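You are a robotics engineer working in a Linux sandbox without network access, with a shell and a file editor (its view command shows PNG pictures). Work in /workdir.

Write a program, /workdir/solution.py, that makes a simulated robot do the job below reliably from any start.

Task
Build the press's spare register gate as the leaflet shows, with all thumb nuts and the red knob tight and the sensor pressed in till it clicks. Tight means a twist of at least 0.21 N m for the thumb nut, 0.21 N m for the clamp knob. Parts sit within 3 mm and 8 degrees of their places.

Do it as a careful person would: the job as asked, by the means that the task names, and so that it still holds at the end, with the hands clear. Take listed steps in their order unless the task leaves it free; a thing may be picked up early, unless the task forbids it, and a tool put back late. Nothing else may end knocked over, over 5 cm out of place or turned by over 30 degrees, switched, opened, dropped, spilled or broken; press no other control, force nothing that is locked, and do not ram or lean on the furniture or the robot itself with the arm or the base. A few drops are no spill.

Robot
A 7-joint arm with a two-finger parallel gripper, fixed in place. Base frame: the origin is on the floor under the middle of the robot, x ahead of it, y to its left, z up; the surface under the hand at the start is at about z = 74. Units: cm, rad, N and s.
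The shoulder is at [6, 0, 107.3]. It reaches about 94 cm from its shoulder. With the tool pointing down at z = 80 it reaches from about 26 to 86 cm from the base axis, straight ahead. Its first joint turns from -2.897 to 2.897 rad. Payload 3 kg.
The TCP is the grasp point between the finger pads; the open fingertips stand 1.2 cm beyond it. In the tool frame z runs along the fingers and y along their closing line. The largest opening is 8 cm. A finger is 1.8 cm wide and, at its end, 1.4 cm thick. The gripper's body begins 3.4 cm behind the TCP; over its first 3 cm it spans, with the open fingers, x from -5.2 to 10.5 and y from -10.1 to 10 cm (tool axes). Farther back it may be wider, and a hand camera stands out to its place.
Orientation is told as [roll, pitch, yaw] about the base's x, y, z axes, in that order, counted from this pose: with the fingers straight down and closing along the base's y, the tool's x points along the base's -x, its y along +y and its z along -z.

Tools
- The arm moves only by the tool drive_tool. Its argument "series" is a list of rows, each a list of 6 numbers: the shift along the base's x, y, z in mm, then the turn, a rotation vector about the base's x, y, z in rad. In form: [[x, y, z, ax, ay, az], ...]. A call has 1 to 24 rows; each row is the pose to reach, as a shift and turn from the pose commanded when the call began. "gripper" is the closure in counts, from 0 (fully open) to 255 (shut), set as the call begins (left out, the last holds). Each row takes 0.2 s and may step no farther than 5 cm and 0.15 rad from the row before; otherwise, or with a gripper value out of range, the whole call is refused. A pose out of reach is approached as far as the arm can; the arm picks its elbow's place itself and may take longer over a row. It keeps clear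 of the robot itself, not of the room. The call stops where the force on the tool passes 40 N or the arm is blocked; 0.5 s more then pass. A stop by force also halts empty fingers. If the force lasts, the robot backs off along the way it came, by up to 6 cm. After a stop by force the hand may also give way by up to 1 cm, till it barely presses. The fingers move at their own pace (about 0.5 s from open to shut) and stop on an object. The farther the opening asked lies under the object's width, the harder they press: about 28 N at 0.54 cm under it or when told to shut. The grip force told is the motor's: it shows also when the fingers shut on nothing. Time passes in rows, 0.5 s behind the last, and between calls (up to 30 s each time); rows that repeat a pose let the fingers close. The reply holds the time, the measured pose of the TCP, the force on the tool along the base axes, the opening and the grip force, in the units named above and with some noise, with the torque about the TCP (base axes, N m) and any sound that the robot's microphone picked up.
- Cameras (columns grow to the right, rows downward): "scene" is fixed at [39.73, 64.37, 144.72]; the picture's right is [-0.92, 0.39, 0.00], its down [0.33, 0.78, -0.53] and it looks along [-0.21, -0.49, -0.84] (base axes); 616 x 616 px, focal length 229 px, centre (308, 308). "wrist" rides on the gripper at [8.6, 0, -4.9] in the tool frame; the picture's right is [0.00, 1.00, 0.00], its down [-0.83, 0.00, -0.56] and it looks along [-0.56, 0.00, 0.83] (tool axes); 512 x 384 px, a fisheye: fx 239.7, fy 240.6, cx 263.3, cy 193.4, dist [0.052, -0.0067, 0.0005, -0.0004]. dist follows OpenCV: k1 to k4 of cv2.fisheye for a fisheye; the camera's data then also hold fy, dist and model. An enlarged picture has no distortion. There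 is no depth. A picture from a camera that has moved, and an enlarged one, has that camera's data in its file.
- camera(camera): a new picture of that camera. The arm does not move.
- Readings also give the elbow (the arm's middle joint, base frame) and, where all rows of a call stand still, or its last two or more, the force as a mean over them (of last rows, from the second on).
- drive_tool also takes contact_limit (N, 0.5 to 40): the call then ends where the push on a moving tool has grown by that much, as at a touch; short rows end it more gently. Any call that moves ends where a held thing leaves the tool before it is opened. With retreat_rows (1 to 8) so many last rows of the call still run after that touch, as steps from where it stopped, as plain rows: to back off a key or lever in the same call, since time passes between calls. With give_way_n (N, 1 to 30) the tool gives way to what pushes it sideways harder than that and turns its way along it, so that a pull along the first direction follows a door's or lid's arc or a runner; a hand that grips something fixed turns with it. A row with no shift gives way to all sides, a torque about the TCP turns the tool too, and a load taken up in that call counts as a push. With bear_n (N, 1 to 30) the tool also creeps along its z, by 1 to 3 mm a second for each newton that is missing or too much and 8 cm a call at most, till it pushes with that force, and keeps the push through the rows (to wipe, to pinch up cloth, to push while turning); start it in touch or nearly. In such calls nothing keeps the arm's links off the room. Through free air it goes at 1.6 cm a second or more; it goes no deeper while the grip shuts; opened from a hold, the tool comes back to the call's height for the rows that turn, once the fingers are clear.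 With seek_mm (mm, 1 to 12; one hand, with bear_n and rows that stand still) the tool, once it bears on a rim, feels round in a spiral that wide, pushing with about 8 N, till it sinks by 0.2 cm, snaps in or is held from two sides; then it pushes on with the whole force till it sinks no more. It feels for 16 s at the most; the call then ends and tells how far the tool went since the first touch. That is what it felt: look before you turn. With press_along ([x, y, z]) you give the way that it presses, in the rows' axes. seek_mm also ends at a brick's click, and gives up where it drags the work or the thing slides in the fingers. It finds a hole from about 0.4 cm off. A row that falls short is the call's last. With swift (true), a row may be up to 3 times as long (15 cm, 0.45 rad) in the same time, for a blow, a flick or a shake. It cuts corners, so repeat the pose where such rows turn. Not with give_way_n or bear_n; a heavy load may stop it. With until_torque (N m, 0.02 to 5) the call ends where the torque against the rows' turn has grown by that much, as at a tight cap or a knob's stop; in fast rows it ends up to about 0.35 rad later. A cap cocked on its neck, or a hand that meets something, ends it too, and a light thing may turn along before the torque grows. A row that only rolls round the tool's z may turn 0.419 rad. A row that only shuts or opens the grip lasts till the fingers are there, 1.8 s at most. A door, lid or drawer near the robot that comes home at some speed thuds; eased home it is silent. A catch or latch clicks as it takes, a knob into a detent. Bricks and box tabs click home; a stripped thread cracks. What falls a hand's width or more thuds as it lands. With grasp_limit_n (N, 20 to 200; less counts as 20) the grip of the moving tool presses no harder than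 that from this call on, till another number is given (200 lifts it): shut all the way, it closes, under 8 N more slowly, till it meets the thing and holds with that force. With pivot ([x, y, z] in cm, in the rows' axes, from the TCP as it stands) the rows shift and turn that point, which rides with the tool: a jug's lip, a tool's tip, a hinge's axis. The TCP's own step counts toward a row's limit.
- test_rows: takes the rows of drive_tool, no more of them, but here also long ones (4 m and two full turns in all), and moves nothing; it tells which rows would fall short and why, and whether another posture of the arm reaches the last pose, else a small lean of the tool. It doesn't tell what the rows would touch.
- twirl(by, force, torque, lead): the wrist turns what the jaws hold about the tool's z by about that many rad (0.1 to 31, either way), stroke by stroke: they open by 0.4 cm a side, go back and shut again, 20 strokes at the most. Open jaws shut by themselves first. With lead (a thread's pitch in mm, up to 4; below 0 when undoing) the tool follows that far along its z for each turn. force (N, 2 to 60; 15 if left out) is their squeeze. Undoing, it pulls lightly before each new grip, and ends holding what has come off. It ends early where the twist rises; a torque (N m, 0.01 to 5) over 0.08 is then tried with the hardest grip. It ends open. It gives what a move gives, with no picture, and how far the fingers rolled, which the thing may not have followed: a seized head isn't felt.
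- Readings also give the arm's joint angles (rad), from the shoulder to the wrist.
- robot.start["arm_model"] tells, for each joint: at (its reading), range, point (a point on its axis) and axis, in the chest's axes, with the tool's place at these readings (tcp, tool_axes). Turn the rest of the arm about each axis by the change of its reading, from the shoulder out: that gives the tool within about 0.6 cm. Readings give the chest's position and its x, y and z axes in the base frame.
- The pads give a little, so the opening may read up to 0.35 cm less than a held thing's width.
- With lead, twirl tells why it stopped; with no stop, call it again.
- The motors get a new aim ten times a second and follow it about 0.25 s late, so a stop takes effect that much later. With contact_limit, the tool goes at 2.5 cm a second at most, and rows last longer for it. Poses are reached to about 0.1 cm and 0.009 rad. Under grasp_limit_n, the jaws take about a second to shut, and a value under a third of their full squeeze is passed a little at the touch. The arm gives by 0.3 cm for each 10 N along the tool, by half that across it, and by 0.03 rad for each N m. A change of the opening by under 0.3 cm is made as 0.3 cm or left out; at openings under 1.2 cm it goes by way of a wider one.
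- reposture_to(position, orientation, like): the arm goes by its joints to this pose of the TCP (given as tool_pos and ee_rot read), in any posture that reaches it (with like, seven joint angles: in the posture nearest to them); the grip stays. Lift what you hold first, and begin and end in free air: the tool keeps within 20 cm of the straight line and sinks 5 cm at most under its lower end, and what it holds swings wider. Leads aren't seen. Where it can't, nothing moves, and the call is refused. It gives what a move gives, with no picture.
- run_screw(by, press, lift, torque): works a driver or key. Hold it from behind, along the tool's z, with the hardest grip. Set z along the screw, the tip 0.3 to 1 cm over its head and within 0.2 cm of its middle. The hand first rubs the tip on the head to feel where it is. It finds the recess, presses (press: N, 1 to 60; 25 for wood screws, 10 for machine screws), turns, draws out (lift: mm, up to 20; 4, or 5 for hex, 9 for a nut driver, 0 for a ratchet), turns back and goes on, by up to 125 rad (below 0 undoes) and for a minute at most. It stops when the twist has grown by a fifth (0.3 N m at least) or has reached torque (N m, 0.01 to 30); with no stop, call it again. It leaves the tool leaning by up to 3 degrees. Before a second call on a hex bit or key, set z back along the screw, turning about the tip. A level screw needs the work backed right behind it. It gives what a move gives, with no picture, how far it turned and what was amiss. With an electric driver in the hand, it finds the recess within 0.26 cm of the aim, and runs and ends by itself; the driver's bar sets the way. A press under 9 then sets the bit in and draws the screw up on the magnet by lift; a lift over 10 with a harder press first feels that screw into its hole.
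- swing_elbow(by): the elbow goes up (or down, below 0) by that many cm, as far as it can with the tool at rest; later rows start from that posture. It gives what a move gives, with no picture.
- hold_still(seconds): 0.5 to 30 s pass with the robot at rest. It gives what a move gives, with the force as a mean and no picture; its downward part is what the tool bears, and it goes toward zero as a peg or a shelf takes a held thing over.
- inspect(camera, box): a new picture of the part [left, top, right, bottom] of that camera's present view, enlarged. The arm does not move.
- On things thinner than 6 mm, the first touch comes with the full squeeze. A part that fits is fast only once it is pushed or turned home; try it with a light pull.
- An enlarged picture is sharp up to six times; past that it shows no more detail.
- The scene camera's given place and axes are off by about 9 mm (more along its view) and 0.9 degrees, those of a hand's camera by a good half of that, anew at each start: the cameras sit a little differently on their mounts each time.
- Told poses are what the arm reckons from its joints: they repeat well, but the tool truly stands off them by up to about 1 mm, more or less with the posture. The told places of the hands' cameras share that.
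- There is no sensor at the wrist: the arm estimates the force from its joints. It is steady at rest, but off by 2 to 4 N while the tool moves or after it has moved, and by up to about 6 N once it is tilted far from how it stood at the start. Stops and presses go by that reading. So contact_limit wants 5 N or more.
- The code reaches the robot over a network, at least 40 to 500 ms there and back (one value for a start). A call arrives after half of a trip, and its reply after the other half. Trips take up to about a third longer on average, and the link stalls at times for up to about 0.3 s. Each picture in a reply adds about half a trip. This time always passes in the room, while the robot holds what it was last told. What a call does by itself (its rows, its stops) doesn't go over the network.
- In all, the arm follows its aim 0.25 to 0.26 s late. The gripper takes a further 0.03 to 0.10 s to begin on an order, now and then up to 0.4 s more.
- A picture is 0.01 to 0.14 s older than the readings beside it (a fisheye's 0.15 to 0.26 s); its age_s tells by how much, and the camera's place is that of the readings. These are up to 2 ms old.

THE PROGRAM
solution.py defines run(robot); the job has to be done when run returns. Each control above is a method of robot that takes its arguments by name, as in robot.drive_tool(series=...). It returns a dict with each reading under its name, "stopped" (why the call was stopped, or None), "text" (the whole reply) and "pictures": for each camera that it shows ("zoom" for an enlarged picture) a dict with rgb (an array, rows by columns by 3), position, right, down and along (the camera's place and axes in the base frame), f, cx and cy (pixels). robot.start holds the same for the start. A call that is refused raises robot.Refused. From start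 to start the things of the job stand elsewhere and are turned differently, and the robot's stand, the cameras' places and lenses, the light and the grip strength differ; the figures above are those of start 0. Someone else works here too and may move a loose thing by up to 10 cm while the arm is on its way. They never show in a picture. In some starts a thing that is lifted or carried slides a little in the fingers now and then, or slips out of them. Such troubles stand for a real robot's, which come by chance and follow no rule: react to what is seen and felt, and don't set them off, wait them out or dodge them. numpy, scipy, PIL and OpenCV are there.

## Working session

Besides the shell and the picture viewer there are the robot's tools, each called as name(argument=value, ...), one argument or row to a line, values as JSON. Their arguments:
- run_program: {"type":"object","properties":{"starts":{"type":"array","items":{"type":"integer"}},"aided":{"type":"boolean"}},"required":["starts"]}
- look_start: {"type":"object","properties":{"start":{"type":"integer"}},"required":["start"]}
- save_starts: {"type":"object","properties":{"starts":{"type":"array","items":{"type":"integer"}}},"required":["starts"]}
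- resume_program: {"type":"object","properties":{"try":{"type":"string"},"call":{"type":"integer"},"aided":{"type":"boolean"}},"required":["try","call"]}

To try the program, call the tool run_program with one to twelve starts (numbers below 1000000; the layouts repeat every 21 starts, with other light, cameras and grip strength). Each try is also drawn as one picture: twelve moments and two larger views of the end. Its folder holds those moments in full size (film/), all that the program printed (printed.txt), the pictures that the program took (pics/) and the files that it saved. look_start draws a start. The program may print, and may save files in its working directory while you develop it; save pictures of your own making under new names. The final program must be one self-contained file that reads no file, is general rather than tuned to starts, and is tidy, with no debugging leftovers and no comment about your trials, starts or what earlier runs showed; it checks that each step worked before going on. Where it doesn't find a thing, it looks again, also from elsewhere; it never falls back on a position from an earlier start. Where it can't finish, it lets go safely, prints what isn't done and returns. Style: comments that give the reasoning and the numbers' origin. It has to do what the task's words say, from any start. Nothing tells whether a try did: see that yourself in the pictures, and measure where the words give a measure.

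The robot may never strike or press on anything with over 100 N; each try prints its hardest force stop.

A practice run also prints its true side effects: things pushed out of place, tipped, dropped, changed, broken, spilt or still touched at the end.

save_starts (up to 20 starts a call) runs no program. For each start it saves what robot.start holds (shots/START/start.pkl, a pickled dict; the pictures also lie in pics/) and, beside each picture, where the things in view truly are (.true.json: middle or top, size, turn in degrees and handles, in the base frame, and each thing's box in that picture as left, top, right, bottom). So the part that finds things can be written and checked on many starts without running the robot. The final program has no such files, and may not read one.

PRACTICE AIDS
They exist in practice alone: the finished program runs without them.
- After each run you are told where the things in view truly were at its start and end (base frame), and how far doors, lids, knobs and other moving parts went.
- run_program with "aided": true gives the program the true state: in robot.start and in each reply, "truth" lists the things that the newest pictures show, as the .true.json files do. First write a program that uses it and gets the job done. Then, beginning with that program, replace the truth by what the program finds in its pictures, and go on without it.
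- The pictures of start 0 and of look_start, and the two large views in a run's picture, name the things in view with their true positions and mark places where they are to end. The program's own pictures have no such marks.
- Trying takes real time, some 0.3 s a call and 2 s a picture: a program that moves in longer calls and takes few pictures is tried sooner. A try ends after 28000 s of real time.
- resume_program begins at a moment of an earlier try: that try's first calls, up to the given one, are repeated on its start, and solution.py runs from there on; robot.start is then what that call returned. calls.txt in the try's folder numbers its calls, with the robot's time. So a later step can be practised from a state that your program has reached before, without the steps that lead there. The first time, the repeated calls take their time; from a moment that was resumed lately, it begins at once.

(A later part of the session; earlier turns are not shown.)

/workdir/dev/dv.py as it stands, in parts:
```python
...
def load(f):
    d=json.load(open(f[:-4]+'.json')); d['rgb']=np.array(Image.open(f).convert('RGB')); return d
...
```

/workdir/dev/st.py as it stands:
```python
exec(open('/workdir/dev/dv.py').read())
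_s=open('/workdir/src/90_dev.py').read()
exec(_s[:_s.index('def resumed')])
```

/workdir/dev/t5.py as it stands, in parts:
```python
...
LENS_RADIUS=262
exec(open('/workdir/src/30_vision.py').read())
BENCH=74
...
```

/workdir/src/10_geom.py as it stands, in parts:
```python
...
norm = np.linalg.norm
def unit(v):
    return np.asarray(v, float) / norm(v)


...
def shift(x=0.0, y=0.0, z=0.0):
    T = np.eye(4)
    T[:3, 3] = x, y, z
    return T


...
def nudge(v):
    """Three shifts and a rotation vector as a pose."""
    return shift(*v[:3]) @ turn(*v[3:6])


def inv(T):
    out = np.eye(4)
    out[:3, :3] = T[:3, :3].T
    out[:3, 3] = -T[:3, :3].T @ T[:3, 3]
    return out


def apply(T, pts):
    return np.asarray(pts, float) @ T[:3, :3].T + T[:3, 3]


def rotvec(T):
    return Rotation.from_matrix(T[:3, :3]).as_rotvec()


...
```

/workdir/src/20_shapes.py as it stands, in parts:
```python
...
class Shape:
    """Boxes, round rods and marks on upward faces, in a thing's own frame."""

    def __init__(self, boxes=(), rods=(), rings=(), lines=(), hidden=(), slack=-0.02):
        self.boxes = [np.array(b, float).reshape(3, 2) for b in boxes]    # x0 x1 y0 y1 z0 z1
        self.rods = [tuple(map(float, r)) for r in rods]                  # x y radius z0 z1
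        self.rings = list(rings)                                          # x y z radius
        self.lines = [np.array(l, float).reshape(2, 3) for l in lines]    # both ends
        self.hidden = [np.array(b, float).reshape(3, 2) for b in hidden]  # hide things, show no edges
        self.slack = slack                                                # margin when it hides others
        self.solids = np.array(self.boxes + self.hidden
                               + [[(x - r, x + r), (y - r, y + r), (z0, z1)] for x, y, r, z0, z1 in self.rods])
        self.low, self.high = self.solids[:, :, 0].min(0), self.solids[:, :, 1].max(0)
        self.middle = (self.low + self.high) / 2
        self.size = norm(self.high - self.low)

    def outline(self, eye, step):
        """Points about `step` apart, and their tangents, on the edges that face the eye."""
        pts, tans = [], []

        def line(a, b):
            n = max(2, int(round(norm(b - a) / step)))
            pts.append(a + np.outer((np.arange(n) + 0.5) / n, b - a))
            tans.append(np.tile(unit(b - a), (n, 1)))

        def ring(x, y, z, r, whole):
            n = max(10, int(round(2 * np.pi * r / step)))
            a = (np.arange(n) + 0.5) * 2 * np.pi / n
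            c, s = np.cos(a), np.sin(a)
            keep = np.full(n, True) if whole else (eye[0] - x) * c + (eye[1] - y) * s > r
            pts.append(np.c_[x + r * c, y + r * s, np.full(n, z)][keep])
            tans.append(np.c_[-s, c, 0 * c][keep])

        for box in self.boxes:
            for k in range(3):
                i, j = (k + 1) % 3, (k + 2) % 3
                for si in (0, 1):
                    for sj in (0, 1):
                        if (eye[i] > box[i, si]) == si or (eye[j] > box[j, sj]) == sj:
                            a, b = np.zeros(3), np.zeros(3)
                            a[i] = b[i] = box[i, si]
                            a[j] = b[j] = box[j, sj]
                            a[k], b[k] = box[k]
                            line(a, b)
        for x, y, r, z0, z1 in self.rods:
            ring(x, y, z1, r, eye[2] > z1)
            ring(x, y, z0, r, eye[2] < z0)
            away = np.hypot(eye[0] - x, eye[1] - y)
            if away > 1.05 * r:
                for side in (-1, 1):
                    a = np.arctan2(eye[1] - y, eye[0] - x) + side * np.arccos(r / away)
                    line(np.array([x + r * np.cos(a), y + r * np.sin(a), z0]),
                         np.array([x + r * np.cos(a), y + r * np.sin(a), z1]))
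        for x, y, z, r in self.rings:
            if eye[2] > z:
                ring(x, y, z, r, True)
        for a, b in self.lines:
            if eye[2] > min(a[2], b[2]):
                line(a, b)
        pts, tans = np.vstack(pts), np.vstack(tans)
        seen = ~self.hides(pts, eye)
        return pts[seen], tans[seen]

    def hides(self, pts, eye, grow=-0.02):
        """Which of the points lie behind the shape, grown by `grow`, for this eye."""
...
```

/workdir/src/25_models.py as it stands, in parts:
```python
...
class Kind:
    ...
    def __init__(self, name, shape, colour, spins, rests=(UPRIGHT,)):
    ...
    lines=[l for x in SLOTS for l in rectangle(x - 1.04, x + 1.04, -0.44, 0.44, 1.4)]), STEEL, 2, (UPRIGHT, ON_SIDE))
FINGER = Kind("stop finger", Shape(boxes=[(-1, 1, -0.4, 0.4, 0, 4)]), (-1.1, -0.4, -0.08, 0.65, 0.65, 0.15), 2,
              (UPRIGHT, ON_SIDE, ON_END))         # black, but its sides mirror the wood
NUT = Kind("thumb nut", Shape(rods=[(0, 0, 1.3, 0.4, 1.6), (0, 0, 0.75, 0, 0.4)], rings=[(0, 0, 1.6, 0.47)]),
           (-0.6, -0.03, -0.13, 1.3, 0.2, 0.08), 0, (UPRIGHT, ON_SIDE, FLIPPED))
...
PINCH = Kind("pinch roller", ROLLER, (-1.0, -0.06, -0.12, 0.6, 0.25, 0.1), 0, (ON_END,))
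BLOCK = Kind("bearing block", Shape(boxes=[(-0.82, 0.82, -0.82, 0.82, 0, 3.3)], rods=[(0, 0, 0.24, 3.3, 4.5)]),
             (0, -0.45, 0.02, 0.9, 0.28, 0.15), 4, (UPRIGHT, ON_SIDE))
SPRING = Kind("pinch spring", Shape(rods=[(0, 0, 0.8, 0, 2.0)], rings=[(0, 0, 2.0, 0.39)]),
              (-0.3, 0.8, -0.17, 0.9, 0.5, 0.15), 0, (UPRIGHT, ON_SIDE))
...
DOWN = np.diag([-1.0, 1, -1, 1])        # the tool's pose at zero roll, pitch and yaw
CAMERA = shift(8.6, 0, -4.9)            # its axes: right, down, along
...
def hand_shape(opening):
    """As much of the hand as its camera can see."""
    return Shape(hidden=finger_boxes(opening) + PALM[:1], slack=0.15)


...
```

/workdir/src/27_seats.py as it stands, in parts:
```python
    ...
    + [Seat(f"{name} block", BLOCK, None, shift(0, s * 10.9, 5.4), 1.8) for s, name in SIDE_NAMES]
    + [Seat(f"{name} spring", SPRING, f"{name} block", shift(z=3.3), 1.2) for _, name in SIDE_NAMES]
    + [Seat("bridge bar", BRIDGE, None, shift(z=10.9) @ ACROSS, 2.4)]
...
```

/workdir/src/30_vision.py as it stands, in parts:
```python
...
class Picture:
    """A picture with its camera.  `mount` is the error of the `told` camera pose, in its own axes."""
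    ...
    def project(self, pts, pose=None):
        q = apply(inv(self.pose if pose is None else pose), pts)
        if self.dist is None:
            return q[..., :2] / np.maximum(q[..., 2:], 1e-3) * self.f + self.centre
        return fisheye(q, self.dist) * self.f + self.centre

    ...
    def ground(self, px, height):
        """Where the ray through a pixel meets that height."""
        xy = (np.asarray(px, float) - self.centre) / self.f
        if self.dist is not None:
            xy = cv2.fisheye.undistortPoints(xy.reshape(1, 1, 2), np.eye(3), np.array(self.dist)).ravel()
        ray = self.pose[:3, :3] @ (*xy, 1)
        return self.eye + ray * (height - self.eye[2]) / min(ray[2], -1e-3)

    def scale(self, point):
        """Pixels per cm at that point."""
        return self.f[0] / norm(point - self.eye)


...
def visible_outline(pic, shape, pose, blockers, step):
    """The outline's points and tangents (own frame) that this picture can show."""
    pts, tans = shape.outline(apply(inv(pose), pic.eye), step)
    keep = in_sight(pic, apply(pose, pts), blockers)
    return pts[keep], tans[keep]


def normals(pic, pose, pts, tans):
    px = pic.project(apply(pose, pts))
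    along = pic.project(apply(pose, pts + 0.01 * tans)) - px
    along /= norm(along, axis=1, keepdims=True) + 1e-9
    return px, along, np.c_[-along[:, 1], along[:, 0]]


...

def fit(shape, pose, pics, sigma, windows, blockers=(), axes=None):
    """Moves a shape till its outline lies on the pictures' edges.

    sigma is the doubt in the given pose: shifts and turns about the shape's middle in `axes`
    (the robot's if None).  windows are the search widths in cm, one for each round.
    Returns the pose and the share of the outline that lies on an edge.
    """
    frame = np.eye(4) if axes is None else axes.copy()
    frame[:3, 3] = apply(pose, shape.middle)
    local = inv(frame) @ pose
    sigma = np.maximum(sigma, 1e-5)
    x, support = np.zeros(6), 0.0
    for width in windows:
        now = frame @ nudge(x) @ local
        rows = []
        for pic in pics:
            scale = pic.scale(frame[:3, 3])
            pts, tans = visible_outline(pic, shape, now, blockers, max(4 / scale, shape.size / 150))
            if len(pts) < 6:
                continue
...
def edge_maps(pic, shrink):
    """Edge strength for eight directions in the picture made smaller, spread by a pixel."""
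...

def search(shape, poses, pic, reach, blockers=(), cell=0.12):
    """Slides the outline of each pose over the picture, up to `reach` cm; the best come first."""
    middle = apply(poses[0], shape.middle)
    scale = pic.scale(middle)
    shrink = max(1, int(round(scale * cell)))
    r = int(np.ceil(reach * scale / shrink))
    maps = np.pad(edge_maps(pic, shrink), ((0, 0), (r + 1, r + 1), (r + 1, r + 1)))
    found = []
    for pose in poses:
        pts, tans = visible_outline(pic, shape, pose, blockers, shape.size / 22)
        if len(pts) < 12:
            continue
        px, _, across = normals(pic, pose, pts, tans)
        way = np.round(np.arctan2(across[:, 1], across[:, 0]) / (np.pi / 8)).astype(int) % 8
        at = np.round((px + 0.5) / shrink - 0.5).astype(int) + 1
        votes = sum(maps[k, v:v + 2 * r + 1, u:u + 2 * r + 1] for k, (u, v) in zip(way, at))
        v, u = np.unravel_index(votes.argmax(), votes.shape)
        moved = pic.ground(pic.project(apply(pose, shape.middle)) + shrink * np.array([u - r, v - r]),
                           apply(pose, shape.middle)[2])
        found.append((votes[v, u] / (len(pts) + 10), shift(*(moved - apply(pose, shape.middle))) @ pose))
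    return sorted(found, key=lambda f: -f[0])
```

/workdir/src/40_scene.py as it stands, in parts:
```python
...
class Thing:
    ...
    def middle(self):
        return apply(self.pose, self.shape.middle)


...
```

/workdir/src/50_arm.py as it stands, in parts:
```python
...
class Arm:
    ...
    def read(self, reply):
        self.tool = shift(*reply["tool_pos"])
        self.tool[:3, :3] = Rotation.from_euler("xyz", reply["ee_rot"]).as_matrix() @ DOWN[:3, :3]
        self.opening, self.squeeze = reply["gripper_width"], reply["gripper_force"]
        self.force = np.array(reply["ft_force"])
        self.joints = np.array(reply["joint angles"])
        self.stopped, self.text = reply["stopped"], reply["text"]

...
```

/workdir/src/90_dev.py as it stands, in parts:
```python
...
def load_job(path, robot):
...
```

View /workdir/view/a.png

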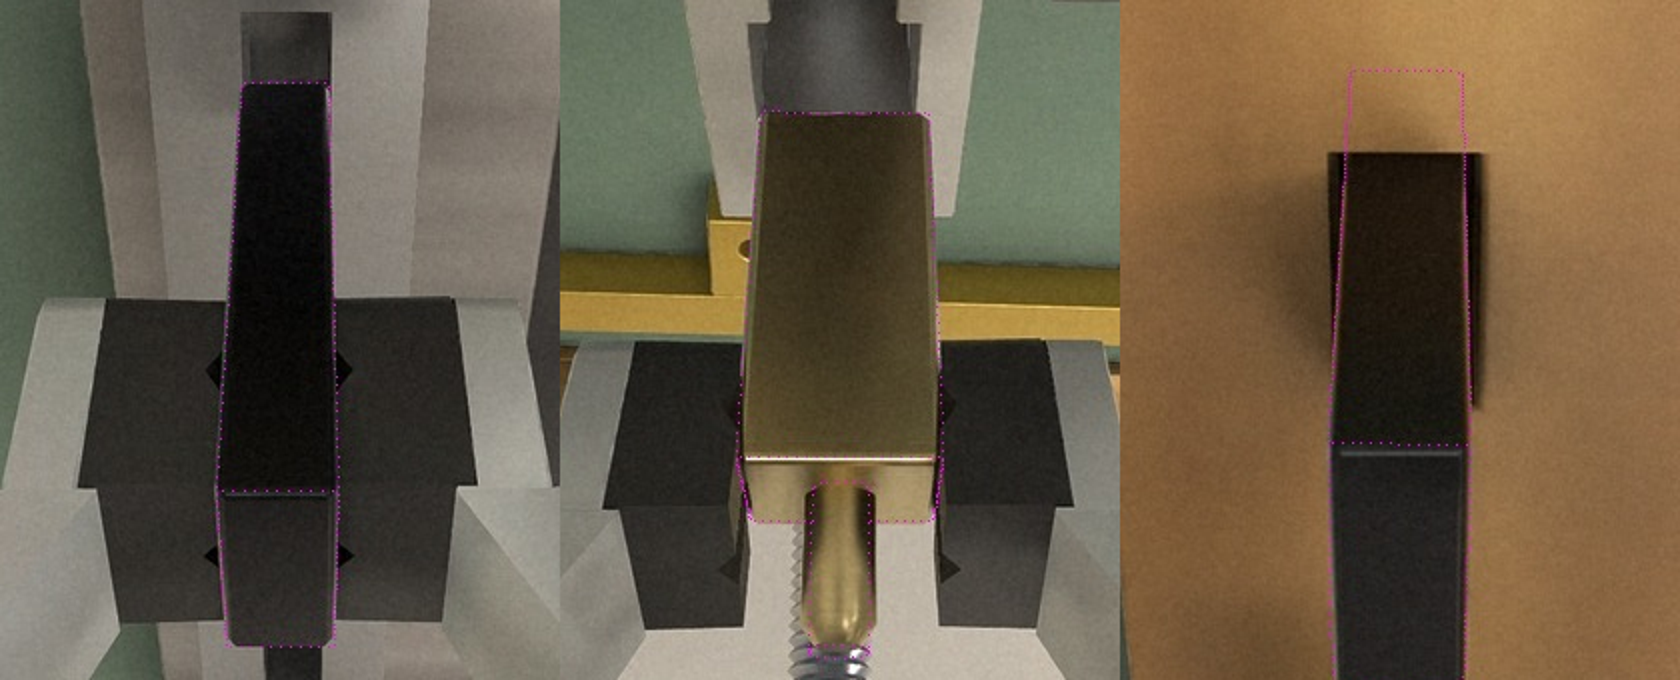

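```bash
cd /workdir; python - <<'E'
import re
s=open('src/20_shapes.py').read()
s=s.replace('''    def __init__(self, boxes=(), rods=(), rings=(), lines=(), hidden=(), slack=-0.02):''','''    def __init__(self, boxes=(), rods=(), rings=(), lines=(), hidden=(), slack=-0.02, bevel=0.0):''')
s=s.replace('''        self.solids = np''','''        self.bevel = bevel                                                # radius of the boxes' edges
        self.solids = np''')
s=s.replace('''        pts, tans = [], []

        def line(a, b):
            n = max(2, int(round(norm(b - a) / step)))
            pts.append(a + np.outer((np.arange(n) + 0.5) / n, b - a))
            tans.append(np.tile(unit(b - a), (n, 1)))
''','''        pts, tans, insets = [], [], []

        def line(a, b, inset=(0, 0, 0)):
            n = max(2, int(round(norm(b - a) / step)))
            pts.append(a + np.outer((np.arange(n) + 0.5) / n, b - a))
            tans.append(np.tile(unit(b - a), (n, 1)))
            insets.append(np.tile(inset, (n, 1)))
''')
s=s.replace('''            tans.append(np.c_[-s, c, 0 * c][keep])
''','''            tans.append(np.c_[-s, c, 0 * c][keep])
            insets.append(0 * tans[-1])
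''')
old=s[s.index("        for box in self.boxes:\n            for k in range(3):"):s.index("        for x, y, r, z0, z1 in self.rods:\n            ring(")]
new='''        for box, k, ends in itertools.product(self.boxes, range(3), ([0, 0], [0, 1], [1, 0], [1, 1])):
            faces, outward = [(k + 1) % 3, (k + 2) % 3], 2 * np.array(ends) - 1
            a, b, inset = np.zeros((3, 3))
            a[faces] = b[faces] = box[faces, ends]
            a[k], b[k] = box[k]
            ahead = (eye - a)[faces] * outward
            if ahead.max() > 0:
                # A rounded edge shows at its middle, or where the line of sight grazes it.
                inset[faces] = self.bevel * outward * (unit((1, 1) if ahead.min() > 0 else np.abs(ahead[::-1])) - 1)
                line(a, b, inset)
'''
s=s.replace(old,new)
s=s.replace('''        pts, tans = np.vstack(pts), np.vstack(tans)
        seen = ~self.hides(pts, eye)
        return pts[seen], tans[seen]''','''        seen = ~self.hides(np.vstack(pts), eye)
        return (np.vstack(pts) + np.vstack(insets))[seen], np.vstack(tans)[seen]''')
open('src/20_shapes.py','w').write(s)
s=open('src/25_models.py').read()
s=s.replace('''Shape(boxes=[(-0.82, 0.82, -0.82, 0.82, 0, 3.3)], rods=[(0, 0, 0.24, 3.3, 4.5)]),''','''Shape(boxes=[(-0.84, 0.84, -0.84, 0.84, 0, 3.4)], rods=[(0, 0, 0.3, 3.4, 4.3)],
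                                    hidden=[(-0.15, 0.15, -0.15, 0.15, 4.3, 4.5)], bevel=0.08),''')
s=s.replace("Shape(boxes=[(-1, 1, -0.4, 0.4, 0, 4)])","Shape(boxes=[(-1, 1, -0.4, 0.4, 0, 4)], bevel=0.08)")
open('src/25_models.py','w').write(s)
s=open('src/27_seats.py').read()
s=s.replace('shift(z=3.3), 1.2)','shift(z=3.4), 1.2)')
open('src/27_seats.py','w').write(s)
E
sed -n '245,252p' runs/018_start1/calls.txt | cut -c1-120; ls runs/018_start1/pics | sed -n '150,175p' | tr '\n' ' '; cat runs/018_start1/pics/430_zoom.json | head -c 600
```

```text
245 439.0 s drive_tool
246 440.6 s drive_tool
247 440.7 s inspect
248 445.0 s drive_tool
249 445.1 s inspect
250 445.3 s inspect
251 447.0 s drive_tool
252 448.6 s drive_tool
364_zoom.png 365_zoom.json 365_zoom.png 371_zoom.json 371_zoom.png 374_zoom.json 374_zoom.png 376_zoom.json 376_zoom.png 380_zoom.json 380_zoom.png 382_zoom.json 382_zoom.png 383_zoom.json 383_zoom.png 388_zoom.json 388_zoom.png 392_zoom.json 392_zoom.png 394_zoom.json 394_zoom.png 398_zoom.json 398_zoom.png 400_zoom.json 400_zoom.png 401_zoom.json {"position": [46.05, 14.88, 84.49], "right": [-0.8667, 0.4989, 0.0019], "down": [0.4129, 0.7152, 0.5639], "along": [0.28, 0.4895, -0.8259], "f": 1317.2, "cx": 274.8, "cy": 109.5, "age_s": 0.195}
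```

```bash
cd /workdir; cat > dev/t19.py <<'E'
exec(open('/workdir/dev/st.py').read())
def zooms(run):
    calls=[int(l.split()[0]) for l in open(f'runs/{run}/calls.txt') if l.split()[-1]=='inspect']
    return dict(zip(calls,sorted(glob.glob(f'runs/{run}/pics/*_zoom.png'),key=lambda f:int(f.split('/')[-1][:-9]))))
if __name__=='__main__':
  for run,items in (('018_start1',[(247,FINGER,2.8),(249,FINGER,2.8),(265,FINGER,2.8),(285,FINGER,2.8),(302,FINGER,2.8),(353,BLOCK,2.75),(355,BLOCK,2.75),(370,BLOCK,2.75),(372,BLOCK,2.75)]),('018_start8',[(266,FINGER,2.8),(268,FINGER,2.8),(303,FINGER,2.8),(369,BLOCK,2.75),(371,BLOCK,2.75)])):
    job=load_job(glob.glob(f'runs/{run}/state026.pkl')[0],None); Z=zooms(run)
    for call,kind,z in items:
        p=Picture(load(Z[call]),CAMERA,job.arm.mount); p.hand=[(hand_shape(0.8 if kind is FINGER else 1.6),np.eye(4))]
        grip=inv(shift(z=z)@DOWN@shift(z=-.5)); out=[]
        for b in (0,.08,.12):
            kind.shape.bevel=b
            pose,s=fit(kind.shape,grip,[p],np.array([.3,.1,.3,.005,.1,.005]),(.4,.3,.2,.1,.06,.06))
            out+=[f'{s:.2f}',np.round(np.r_[apply(pose,(0,0,z)),rotvec(pose@inv(grip))[1]],2)]
        print(call,kind.name[:6],*out)
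E
python dev/t19.py
```

```text
247 stop f 0.96 [-0.12 -0.05  0.51  0.01] 0.96 [ 0.01 -0.05  0.42  0.01] 0.97 [ 0.07 -0.05  0.37  0.01]
249 stop f 0.95 [-0.09 -0.05  0.5  -0.  ] 0.95 [ 0.03 -0.05  0.41 -0.  ] 0.93 [ 0.09 -0.05  0.37 -0.  ]
265 stop f 0.96 [-0.13 -0.07  0.47  0.  ] 0.96 [ 0.03 -0.07  0.37 -0.01] 0.93 [ 0.09 -0.07  0.32 -0.01]
285 stop f 0.95 [ 0.08 -0.05  0.42 -0.02] 0.97 [ 0.07 -0.05  0.45  0.  ] 0.95 [ 0.12 -0.05  0.41  0.  ]
302 stop f 0.97 [-0.1  -0.06  0.48 -0.01] 0.97 [ 0.02 -0.05  0.39 -0.01] 0.95 [ 0.08 -0.05  0.35 -0.01]
353 bearin 0.81 [-0.03 -0.05  0.79  0.24] 0.85 [ 0.07 -0.05  0.7   0.25] 0.85 [ 0.13 -0.05  0.66  0.25]
355 bearin 0.76 [ 0.08 -0.05  0.67  0.2 ] 0.80 [ 0.06 -0.05  0.71  0.24] 0.81 [ 0.09 -0.05  0.68  0.24]
370 bearin 0.46 [-0.29 -0.04  0.55 -0.1 ] 0.50 [-0.28 -0.04  0.56 -0.09] 0.50 [-0.26 -0.04  0.55 -0.09]
372 bearin 0.53 [-0.24 -0.    0.81  0.07] 0.52 [-0.27 -0.02  0.81  0.07] 0.49 [-0.24 -0.02  0.78  0.06]
266 stop f 0.95 [-0.09  0.01  0.51 -0.01] 0.97 [ 0.03  0.    0.43 -0.01] 0.96 [ 0.08  0.    0.39 -0.01]
268 stop f 0.95 [-0.09  0.02  0.51 -0.01] 0.97 [ 0.02  0.02  0.43 -0.01] 0.94 [ 0.08  0.02  0.39 -0.01]
303 stop f 0.98 [-0.02  0.01  0.44 -0.02] 0.96 [ 0.09  0.01  0.36 -0.02] 0.91 [ 0.14  0.    0.33 -0.02]
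369 bearin 0.67 [-0.06  0.02  0.67  0.1 ] 0.84 [0.09 0.02 0.74 0.24] 0.84 [0.13 0.02 0.7  0.25]
371 bearin 0.81 [0.02 0.02 0.79 0.23] 0.82 [0.08 0.02 0.74 0.24] 0.81 [0.12 0.02 0.7  0.24]
```

```bash
cd /workdir; python - <<'E'
s=open('src/30_vision.py').read()
s=s.replace('''def search(shape, poses, pic, reach, blockers=(), cell=0.12):''','''def directions(across):
    return np.round(np.arctan2(across[:, 1], across[:, 0]) / (np.pi / 8)).astype(int) % 8


def search(shape, poses, pic, reach, blockers=(), cell=0.12):''')
s=s.replace('''        way = np.round(np.arctan2(across[:, 1], across[:, 0]) / (np.pi / 8)).astype(int) % 8
''','')
s=s.replace("for k, (u, v) in zip(way, at))","for k, (u, v) in zip(directions(across), at))")
s=s.replace('''        moved = pic.ground(pic.project(apply(pose, shape.middle)) + shrink * np.array([u - r, v - r]),
                           apply(pose, shape.middle)[2])
        found.append((votes[v, u] / (len(pts) + 10), shift(*(moved - apply(pose, shape.middle))) @ pose))''','''        middle = apply(pose, shape.middle)
        there = pic.ground(pic.project(middle) + shrink * np.array([u - r, v - r]), middle[2])
        found.append((votes[v, u] / (len(pts) + 10), shift(*there - middle) @ pose))''')
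s+='''

def refit(shape, pose, pics, sigma, spread, blockers=(), axes=None):
    """Like fit, for a thing that may have moved: where it fits poorly, poses up to `spread` away are tried too."""
    windows = (0.3, 0.2, 0.1, 0.06, 0.06)
    best = fit(shape, pose, pics, sigma, windows, blockers, axes)
    if best[1] > 0.85:
        return best
    frame = frame_at(shape, pose, axes)
    step = np.maximum(np.repeat((0.12, 0.3 / shape.size), 3), np.array(spread) / 10)
    ticks = [d * np.arange(-int(s / d), int(s / d) + 1) for s, d in zip(spread, step)]
    grid = np.stack(np.meshgrid(*ticks), -1).reshape(-1, 6)
    turns, votes = Rotation.from_rotvec(grid[:, 3:]).as_matrix().transpose(0, 2, 1), np.zeros(len(grid))
    for pic in pics:
        pts, tans = visible_outline(pic, shape, pose, blockers, shape.size / 25)
        shrink = max(1, int(round(0.1 * pic.scale(frame[:3, 3]))))
        maps = np.pad(edge_maps(pic, shrink), ((0, 0), (1, 1), (1, 1)))
        px = pic.project(apply(frame, apply(inv(frame) @ pose, pts) @ turns + grid[:, None, :3]))
        u, v = np.moveaxis(np.clip((px + 0.5) / shrink + 1, 0, np.array(maps.shape[:0:-1]) - 1).astype(int), -1, 0)
        votes += maps[directions(normals(pic, pose, pts, tans)[2]), v, u].sum(1)
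    need = best[1] + 0.1                # it takes a clearly better fit to believe in a move
    for _ in range(4):
        k = votes.argmax()
        votes[(np.abs(grid - grid[k]) < 2.5 * step).all(1)] = -1
        other = fit(shape, frame @ nudge(grid[k]) @ inv(frame) @ pose, pics, np.where(spread, 3, 1) * sigma, windows, blockers, axes)
        if other[1] > need:
            best, need = other, other[1]
    return best
'''
s=s.replace('''    frame = np.eye(4) if axes is None else axes.copy()
    frame[:3, 3] = apply(pose, shape.middle)
    local = inv''','''    frame = frame_at(shape, pose, axes)
    local = inv''')
s=s.replace('''def fit(shape, pose, pics''','''def frame_at(shape, pose, axes):
    frame = np.eye(4) if axes is None else axes.copy()
    frame[:3, 3] = apply(pose, shape.middle)
    return frame


def fit(shape, pose, pics''')
open('src/30_vision.py','w').write(s)
E
cat > dev/t20.py <<'E'
__name__='x'
exec(open('/workdir/dev/t19.py').read())
for run,items in (('018_start1',[(388,SPRING,1.1),(390,SPRING,1.1),(370,BLOCK,2.75),(372,BLOCK,2.75),(52,NUT,1.),(128,NUT,1.)]),('018_start8',[(425,SPRING,1.1),(369,BLOCK,2.75)])):
    job=load_job(glob.glob(f'runs/{run}/state026.pkl')[0],None); Z=zooms(run)
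    for call,kind,z in items:
        p=Picture(load(Z[call]),CAMERA,job.arm.mount); p.hand=[(hand_shape(2.7 if kind is NUT else 1.6),np.eye(4))]
        grip=inv(shift(z=z)@DOWN@shift(z=-.5)); t=time.time()
        pose,s=refit(kind.shape,grip,[p],np.array([.1,.03,.1,.005,.03,.005]),(.8,0,1.0,0,.5,0))
        print(call,kind.name[:6],f'{s:.2f}',np.round(np.r_[apply(pose,(0,0,z)),rotvec(pose@inv(grip))[1]],2),f'{time.time()-t:.2f}')
E
python dev/t20.py
```

```text
388 pinch  1.00 [-0.25 -0.04  1.16 -0.02] 0.07
390 pinch  0.98 [ 0.06 -0.04  0.98  0.01] 0.06
370 bearin 0.86 [-0.18 -0.03  0.87 -0.25] 0.09
372 bearin 0.74 [ 0.08 -0.05  0.7  -0.19] 0.09
52 thumb  0.77 [-0.01 -0.04  0.51  0.  ] 0.08
128 thumb  0.78 [-0.3  -0.02  0.68 -0.05] 0.08
425 pinch  0.98 [ 0.04  0.02  0.46 -0.26] 0.06
369 bearin 0.83 [0.03 0.02 0.77 0.27] 0.08
```

```bash
cd /workdir; python - <<'E'
s=open('src/30_vision.py').read()
s=s.replace("def fit(shape, pose, pics, sigma, windows, blockers=(), axes=None):","def fit(shape, pose, pics, sigma, windows, blockers=(), axes=None, start=(0,) * 6):")
s=s.replace('''    (the robot's if None).  windows are the search widths in cm, one for each round.
''','''    (the robot's if None); the search begins `start` away from it.  windows are the search widths
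    in cm, one for each round.
''')
s=s.replace("    x, support = np.zeros(6), 0.0","    x, support = np.array(start, float), 0.0")
old=s[s.index("    need = best[1] + 0.1 "):]
new='''    # The farther the move, the better it has to fit to be believed.
    doubt = np.maximum(sigma, np.array(spread) / 2)
    votes *= 1 - 0.08 * norm(grid / (doubt + 1e-5), axis=1)
    need = best[1] + 0.05
    for _ in range(4):
        k = votes.argmax()
        votes[(np.abs(grid - grid[k]) < 2.5 * step).all(1)] = -1
        other, support = fit(shape, pose, pics, doubt, windows, blockers, axes, grid[k])
        move = inv(frame) @ other @ inv(pose) @ frame
        merit = support - 0.08 * norm(np.r_[move[:3, 3], rotvec(move)] / (doubt + 1e-5))
        if merit > need:
            best, need = (other, support), merit
    return best
'''
s=s.replace(old,new)
open('src/30_vision.py','w').write(s)
E
sed -i 's/(.8,0,1.0,0,.5,0)/(.35,0,1.1,0,.4,0)/' dev/t20.py; python dev/t20.py
```

```text
388 pinch  1.00 [-0.22 -0.04  1.14 -0.02] 0.07
390 pinch  0.98 [ 0.06 -0.04  0.98  0.01] 0.06
370 bearin 0.83 [-0.02 -0.03  0.7  -0.25] 0.08
372 bearin 0.69 [ 0.05 -0.05  0.72 -0.18] 0.09
52 thumb  0.77 [-0.01 -0.04  0.51  0.  ] 0.09
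128 thumb  0.68 [-0.04 -0.02  0.52 -0.  ] 0.07
425 pinch  0.97 [ 0.03  0.02  0.47 -0.26] 0.07
369 bearin 0.84 [0.07 0.02 0.76 0.25] 0.08
```

```bash
cd /workdir; python - <<'E'
import json,pickle
d=json.load(open('shots/0/pics/000_wrist.true.json')) if __import__('os').path.exists('shots/0/pics/000_wrist.true.json') else None
print(str(d)[:700])
E
cat dev/t18.py
```

```text
{'time_s': 0.0, 'things': [{'name': 'drive roller', 'centre': [12.2, 78.8, 76.6], 'size': [23.3, 2.4, 2.4], 'yaw': 38.0, 'tilt': 11, 'foot_top_z': [75.2, 78.0]}, {'name': 'pinch roller', 'centre': [8.5, 83.5, 76.6], 'size': [23.3, 2.4, 2.4], 'yaw': 38.0, 'tilt': 11, 'foot_top_z': [75.2, 78.0]}, {'name': 'bridge bar', 'centre': [15.6, 69.2, 74.6], 'size': [29.2, 6.4, 1.2], 'yaw': 46.0, 'tilt': 0, 'foot_top_z': [74.0, 75.2], 'box': [503, 7, 521, 32]}, {'name': 'head stop bar', 'centre': [24.2, 66.4, 74.7], 'size': [24.8, 2.8, 1.4], 'yaw': 50.0, 'tilt': 0, 'foot_top_z': [74.0, 75.4], 'box': [472, -14, 528, 97]}, {'name': 'stop finger', 'centre': [61.7, 41.8, 76.6], 'size': [2.0, 0.8, 4.0], 'yaw
from dv import *
cal=pickle.load(open('cal008.pkl','rb'))
def scene_of(s):
    M,B=cal[s]
    pics=[Pic(load(f),M) for f in sorted(glob.glob(f'../runs/008_start{s}/pics/*zoom.png'))]
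    for p in pics: p.hand=[(hand_shape(8.0),p.told@inv(CAMERA))]
    S=Scene(B,pics[:6]); c=apply(B,[(x,y,0) for x in (-26,34) for y in (-58,52)])
    V=TopView(pics,c.min(0)[:2],c.max(0)[:2],S.bench+1)
    S.map_bench(V); S.update(V); return S
for s in map(int,sys.argv[1:]):
    class R: start=pickle.load(open(f'../shots/{s}/start.pkl','rb'))
    t=time.time(); j=Job(R); S=j.scene=scene_of(s); out=f'{s} things {len(S.things)} clutter {len(S.clutter)} {time.time()-t:.0f}s: '; t=time.time()
    lean=lambda T:int(round(np.degrees(np.arccos(-T[2,2]))))
    for seat in SEATS:
        for k in range(5):
            try: p=j.choose(seat)
            except Trouble: 
                out+=f'{seat.kind.name.split()[-1]} NONE; '; p=Plan(0,S.loose([seat.kind])[0],0,None,None); break
            out+=f'{p.thing.kind.name.split()[-1]} {p.price:.1f}/{lean(p.thing.pose@p.grasp)}'+('->stage ' if p.stage is not None else '; ')
            if p.stage is None: break
            p.thing.pose=p.stage
        th=p.thing; th.pose=j.goal(seat); th.seated=True; j.built[seat.name]=th
    print(out,round(time.time()-t),flush=True)
```

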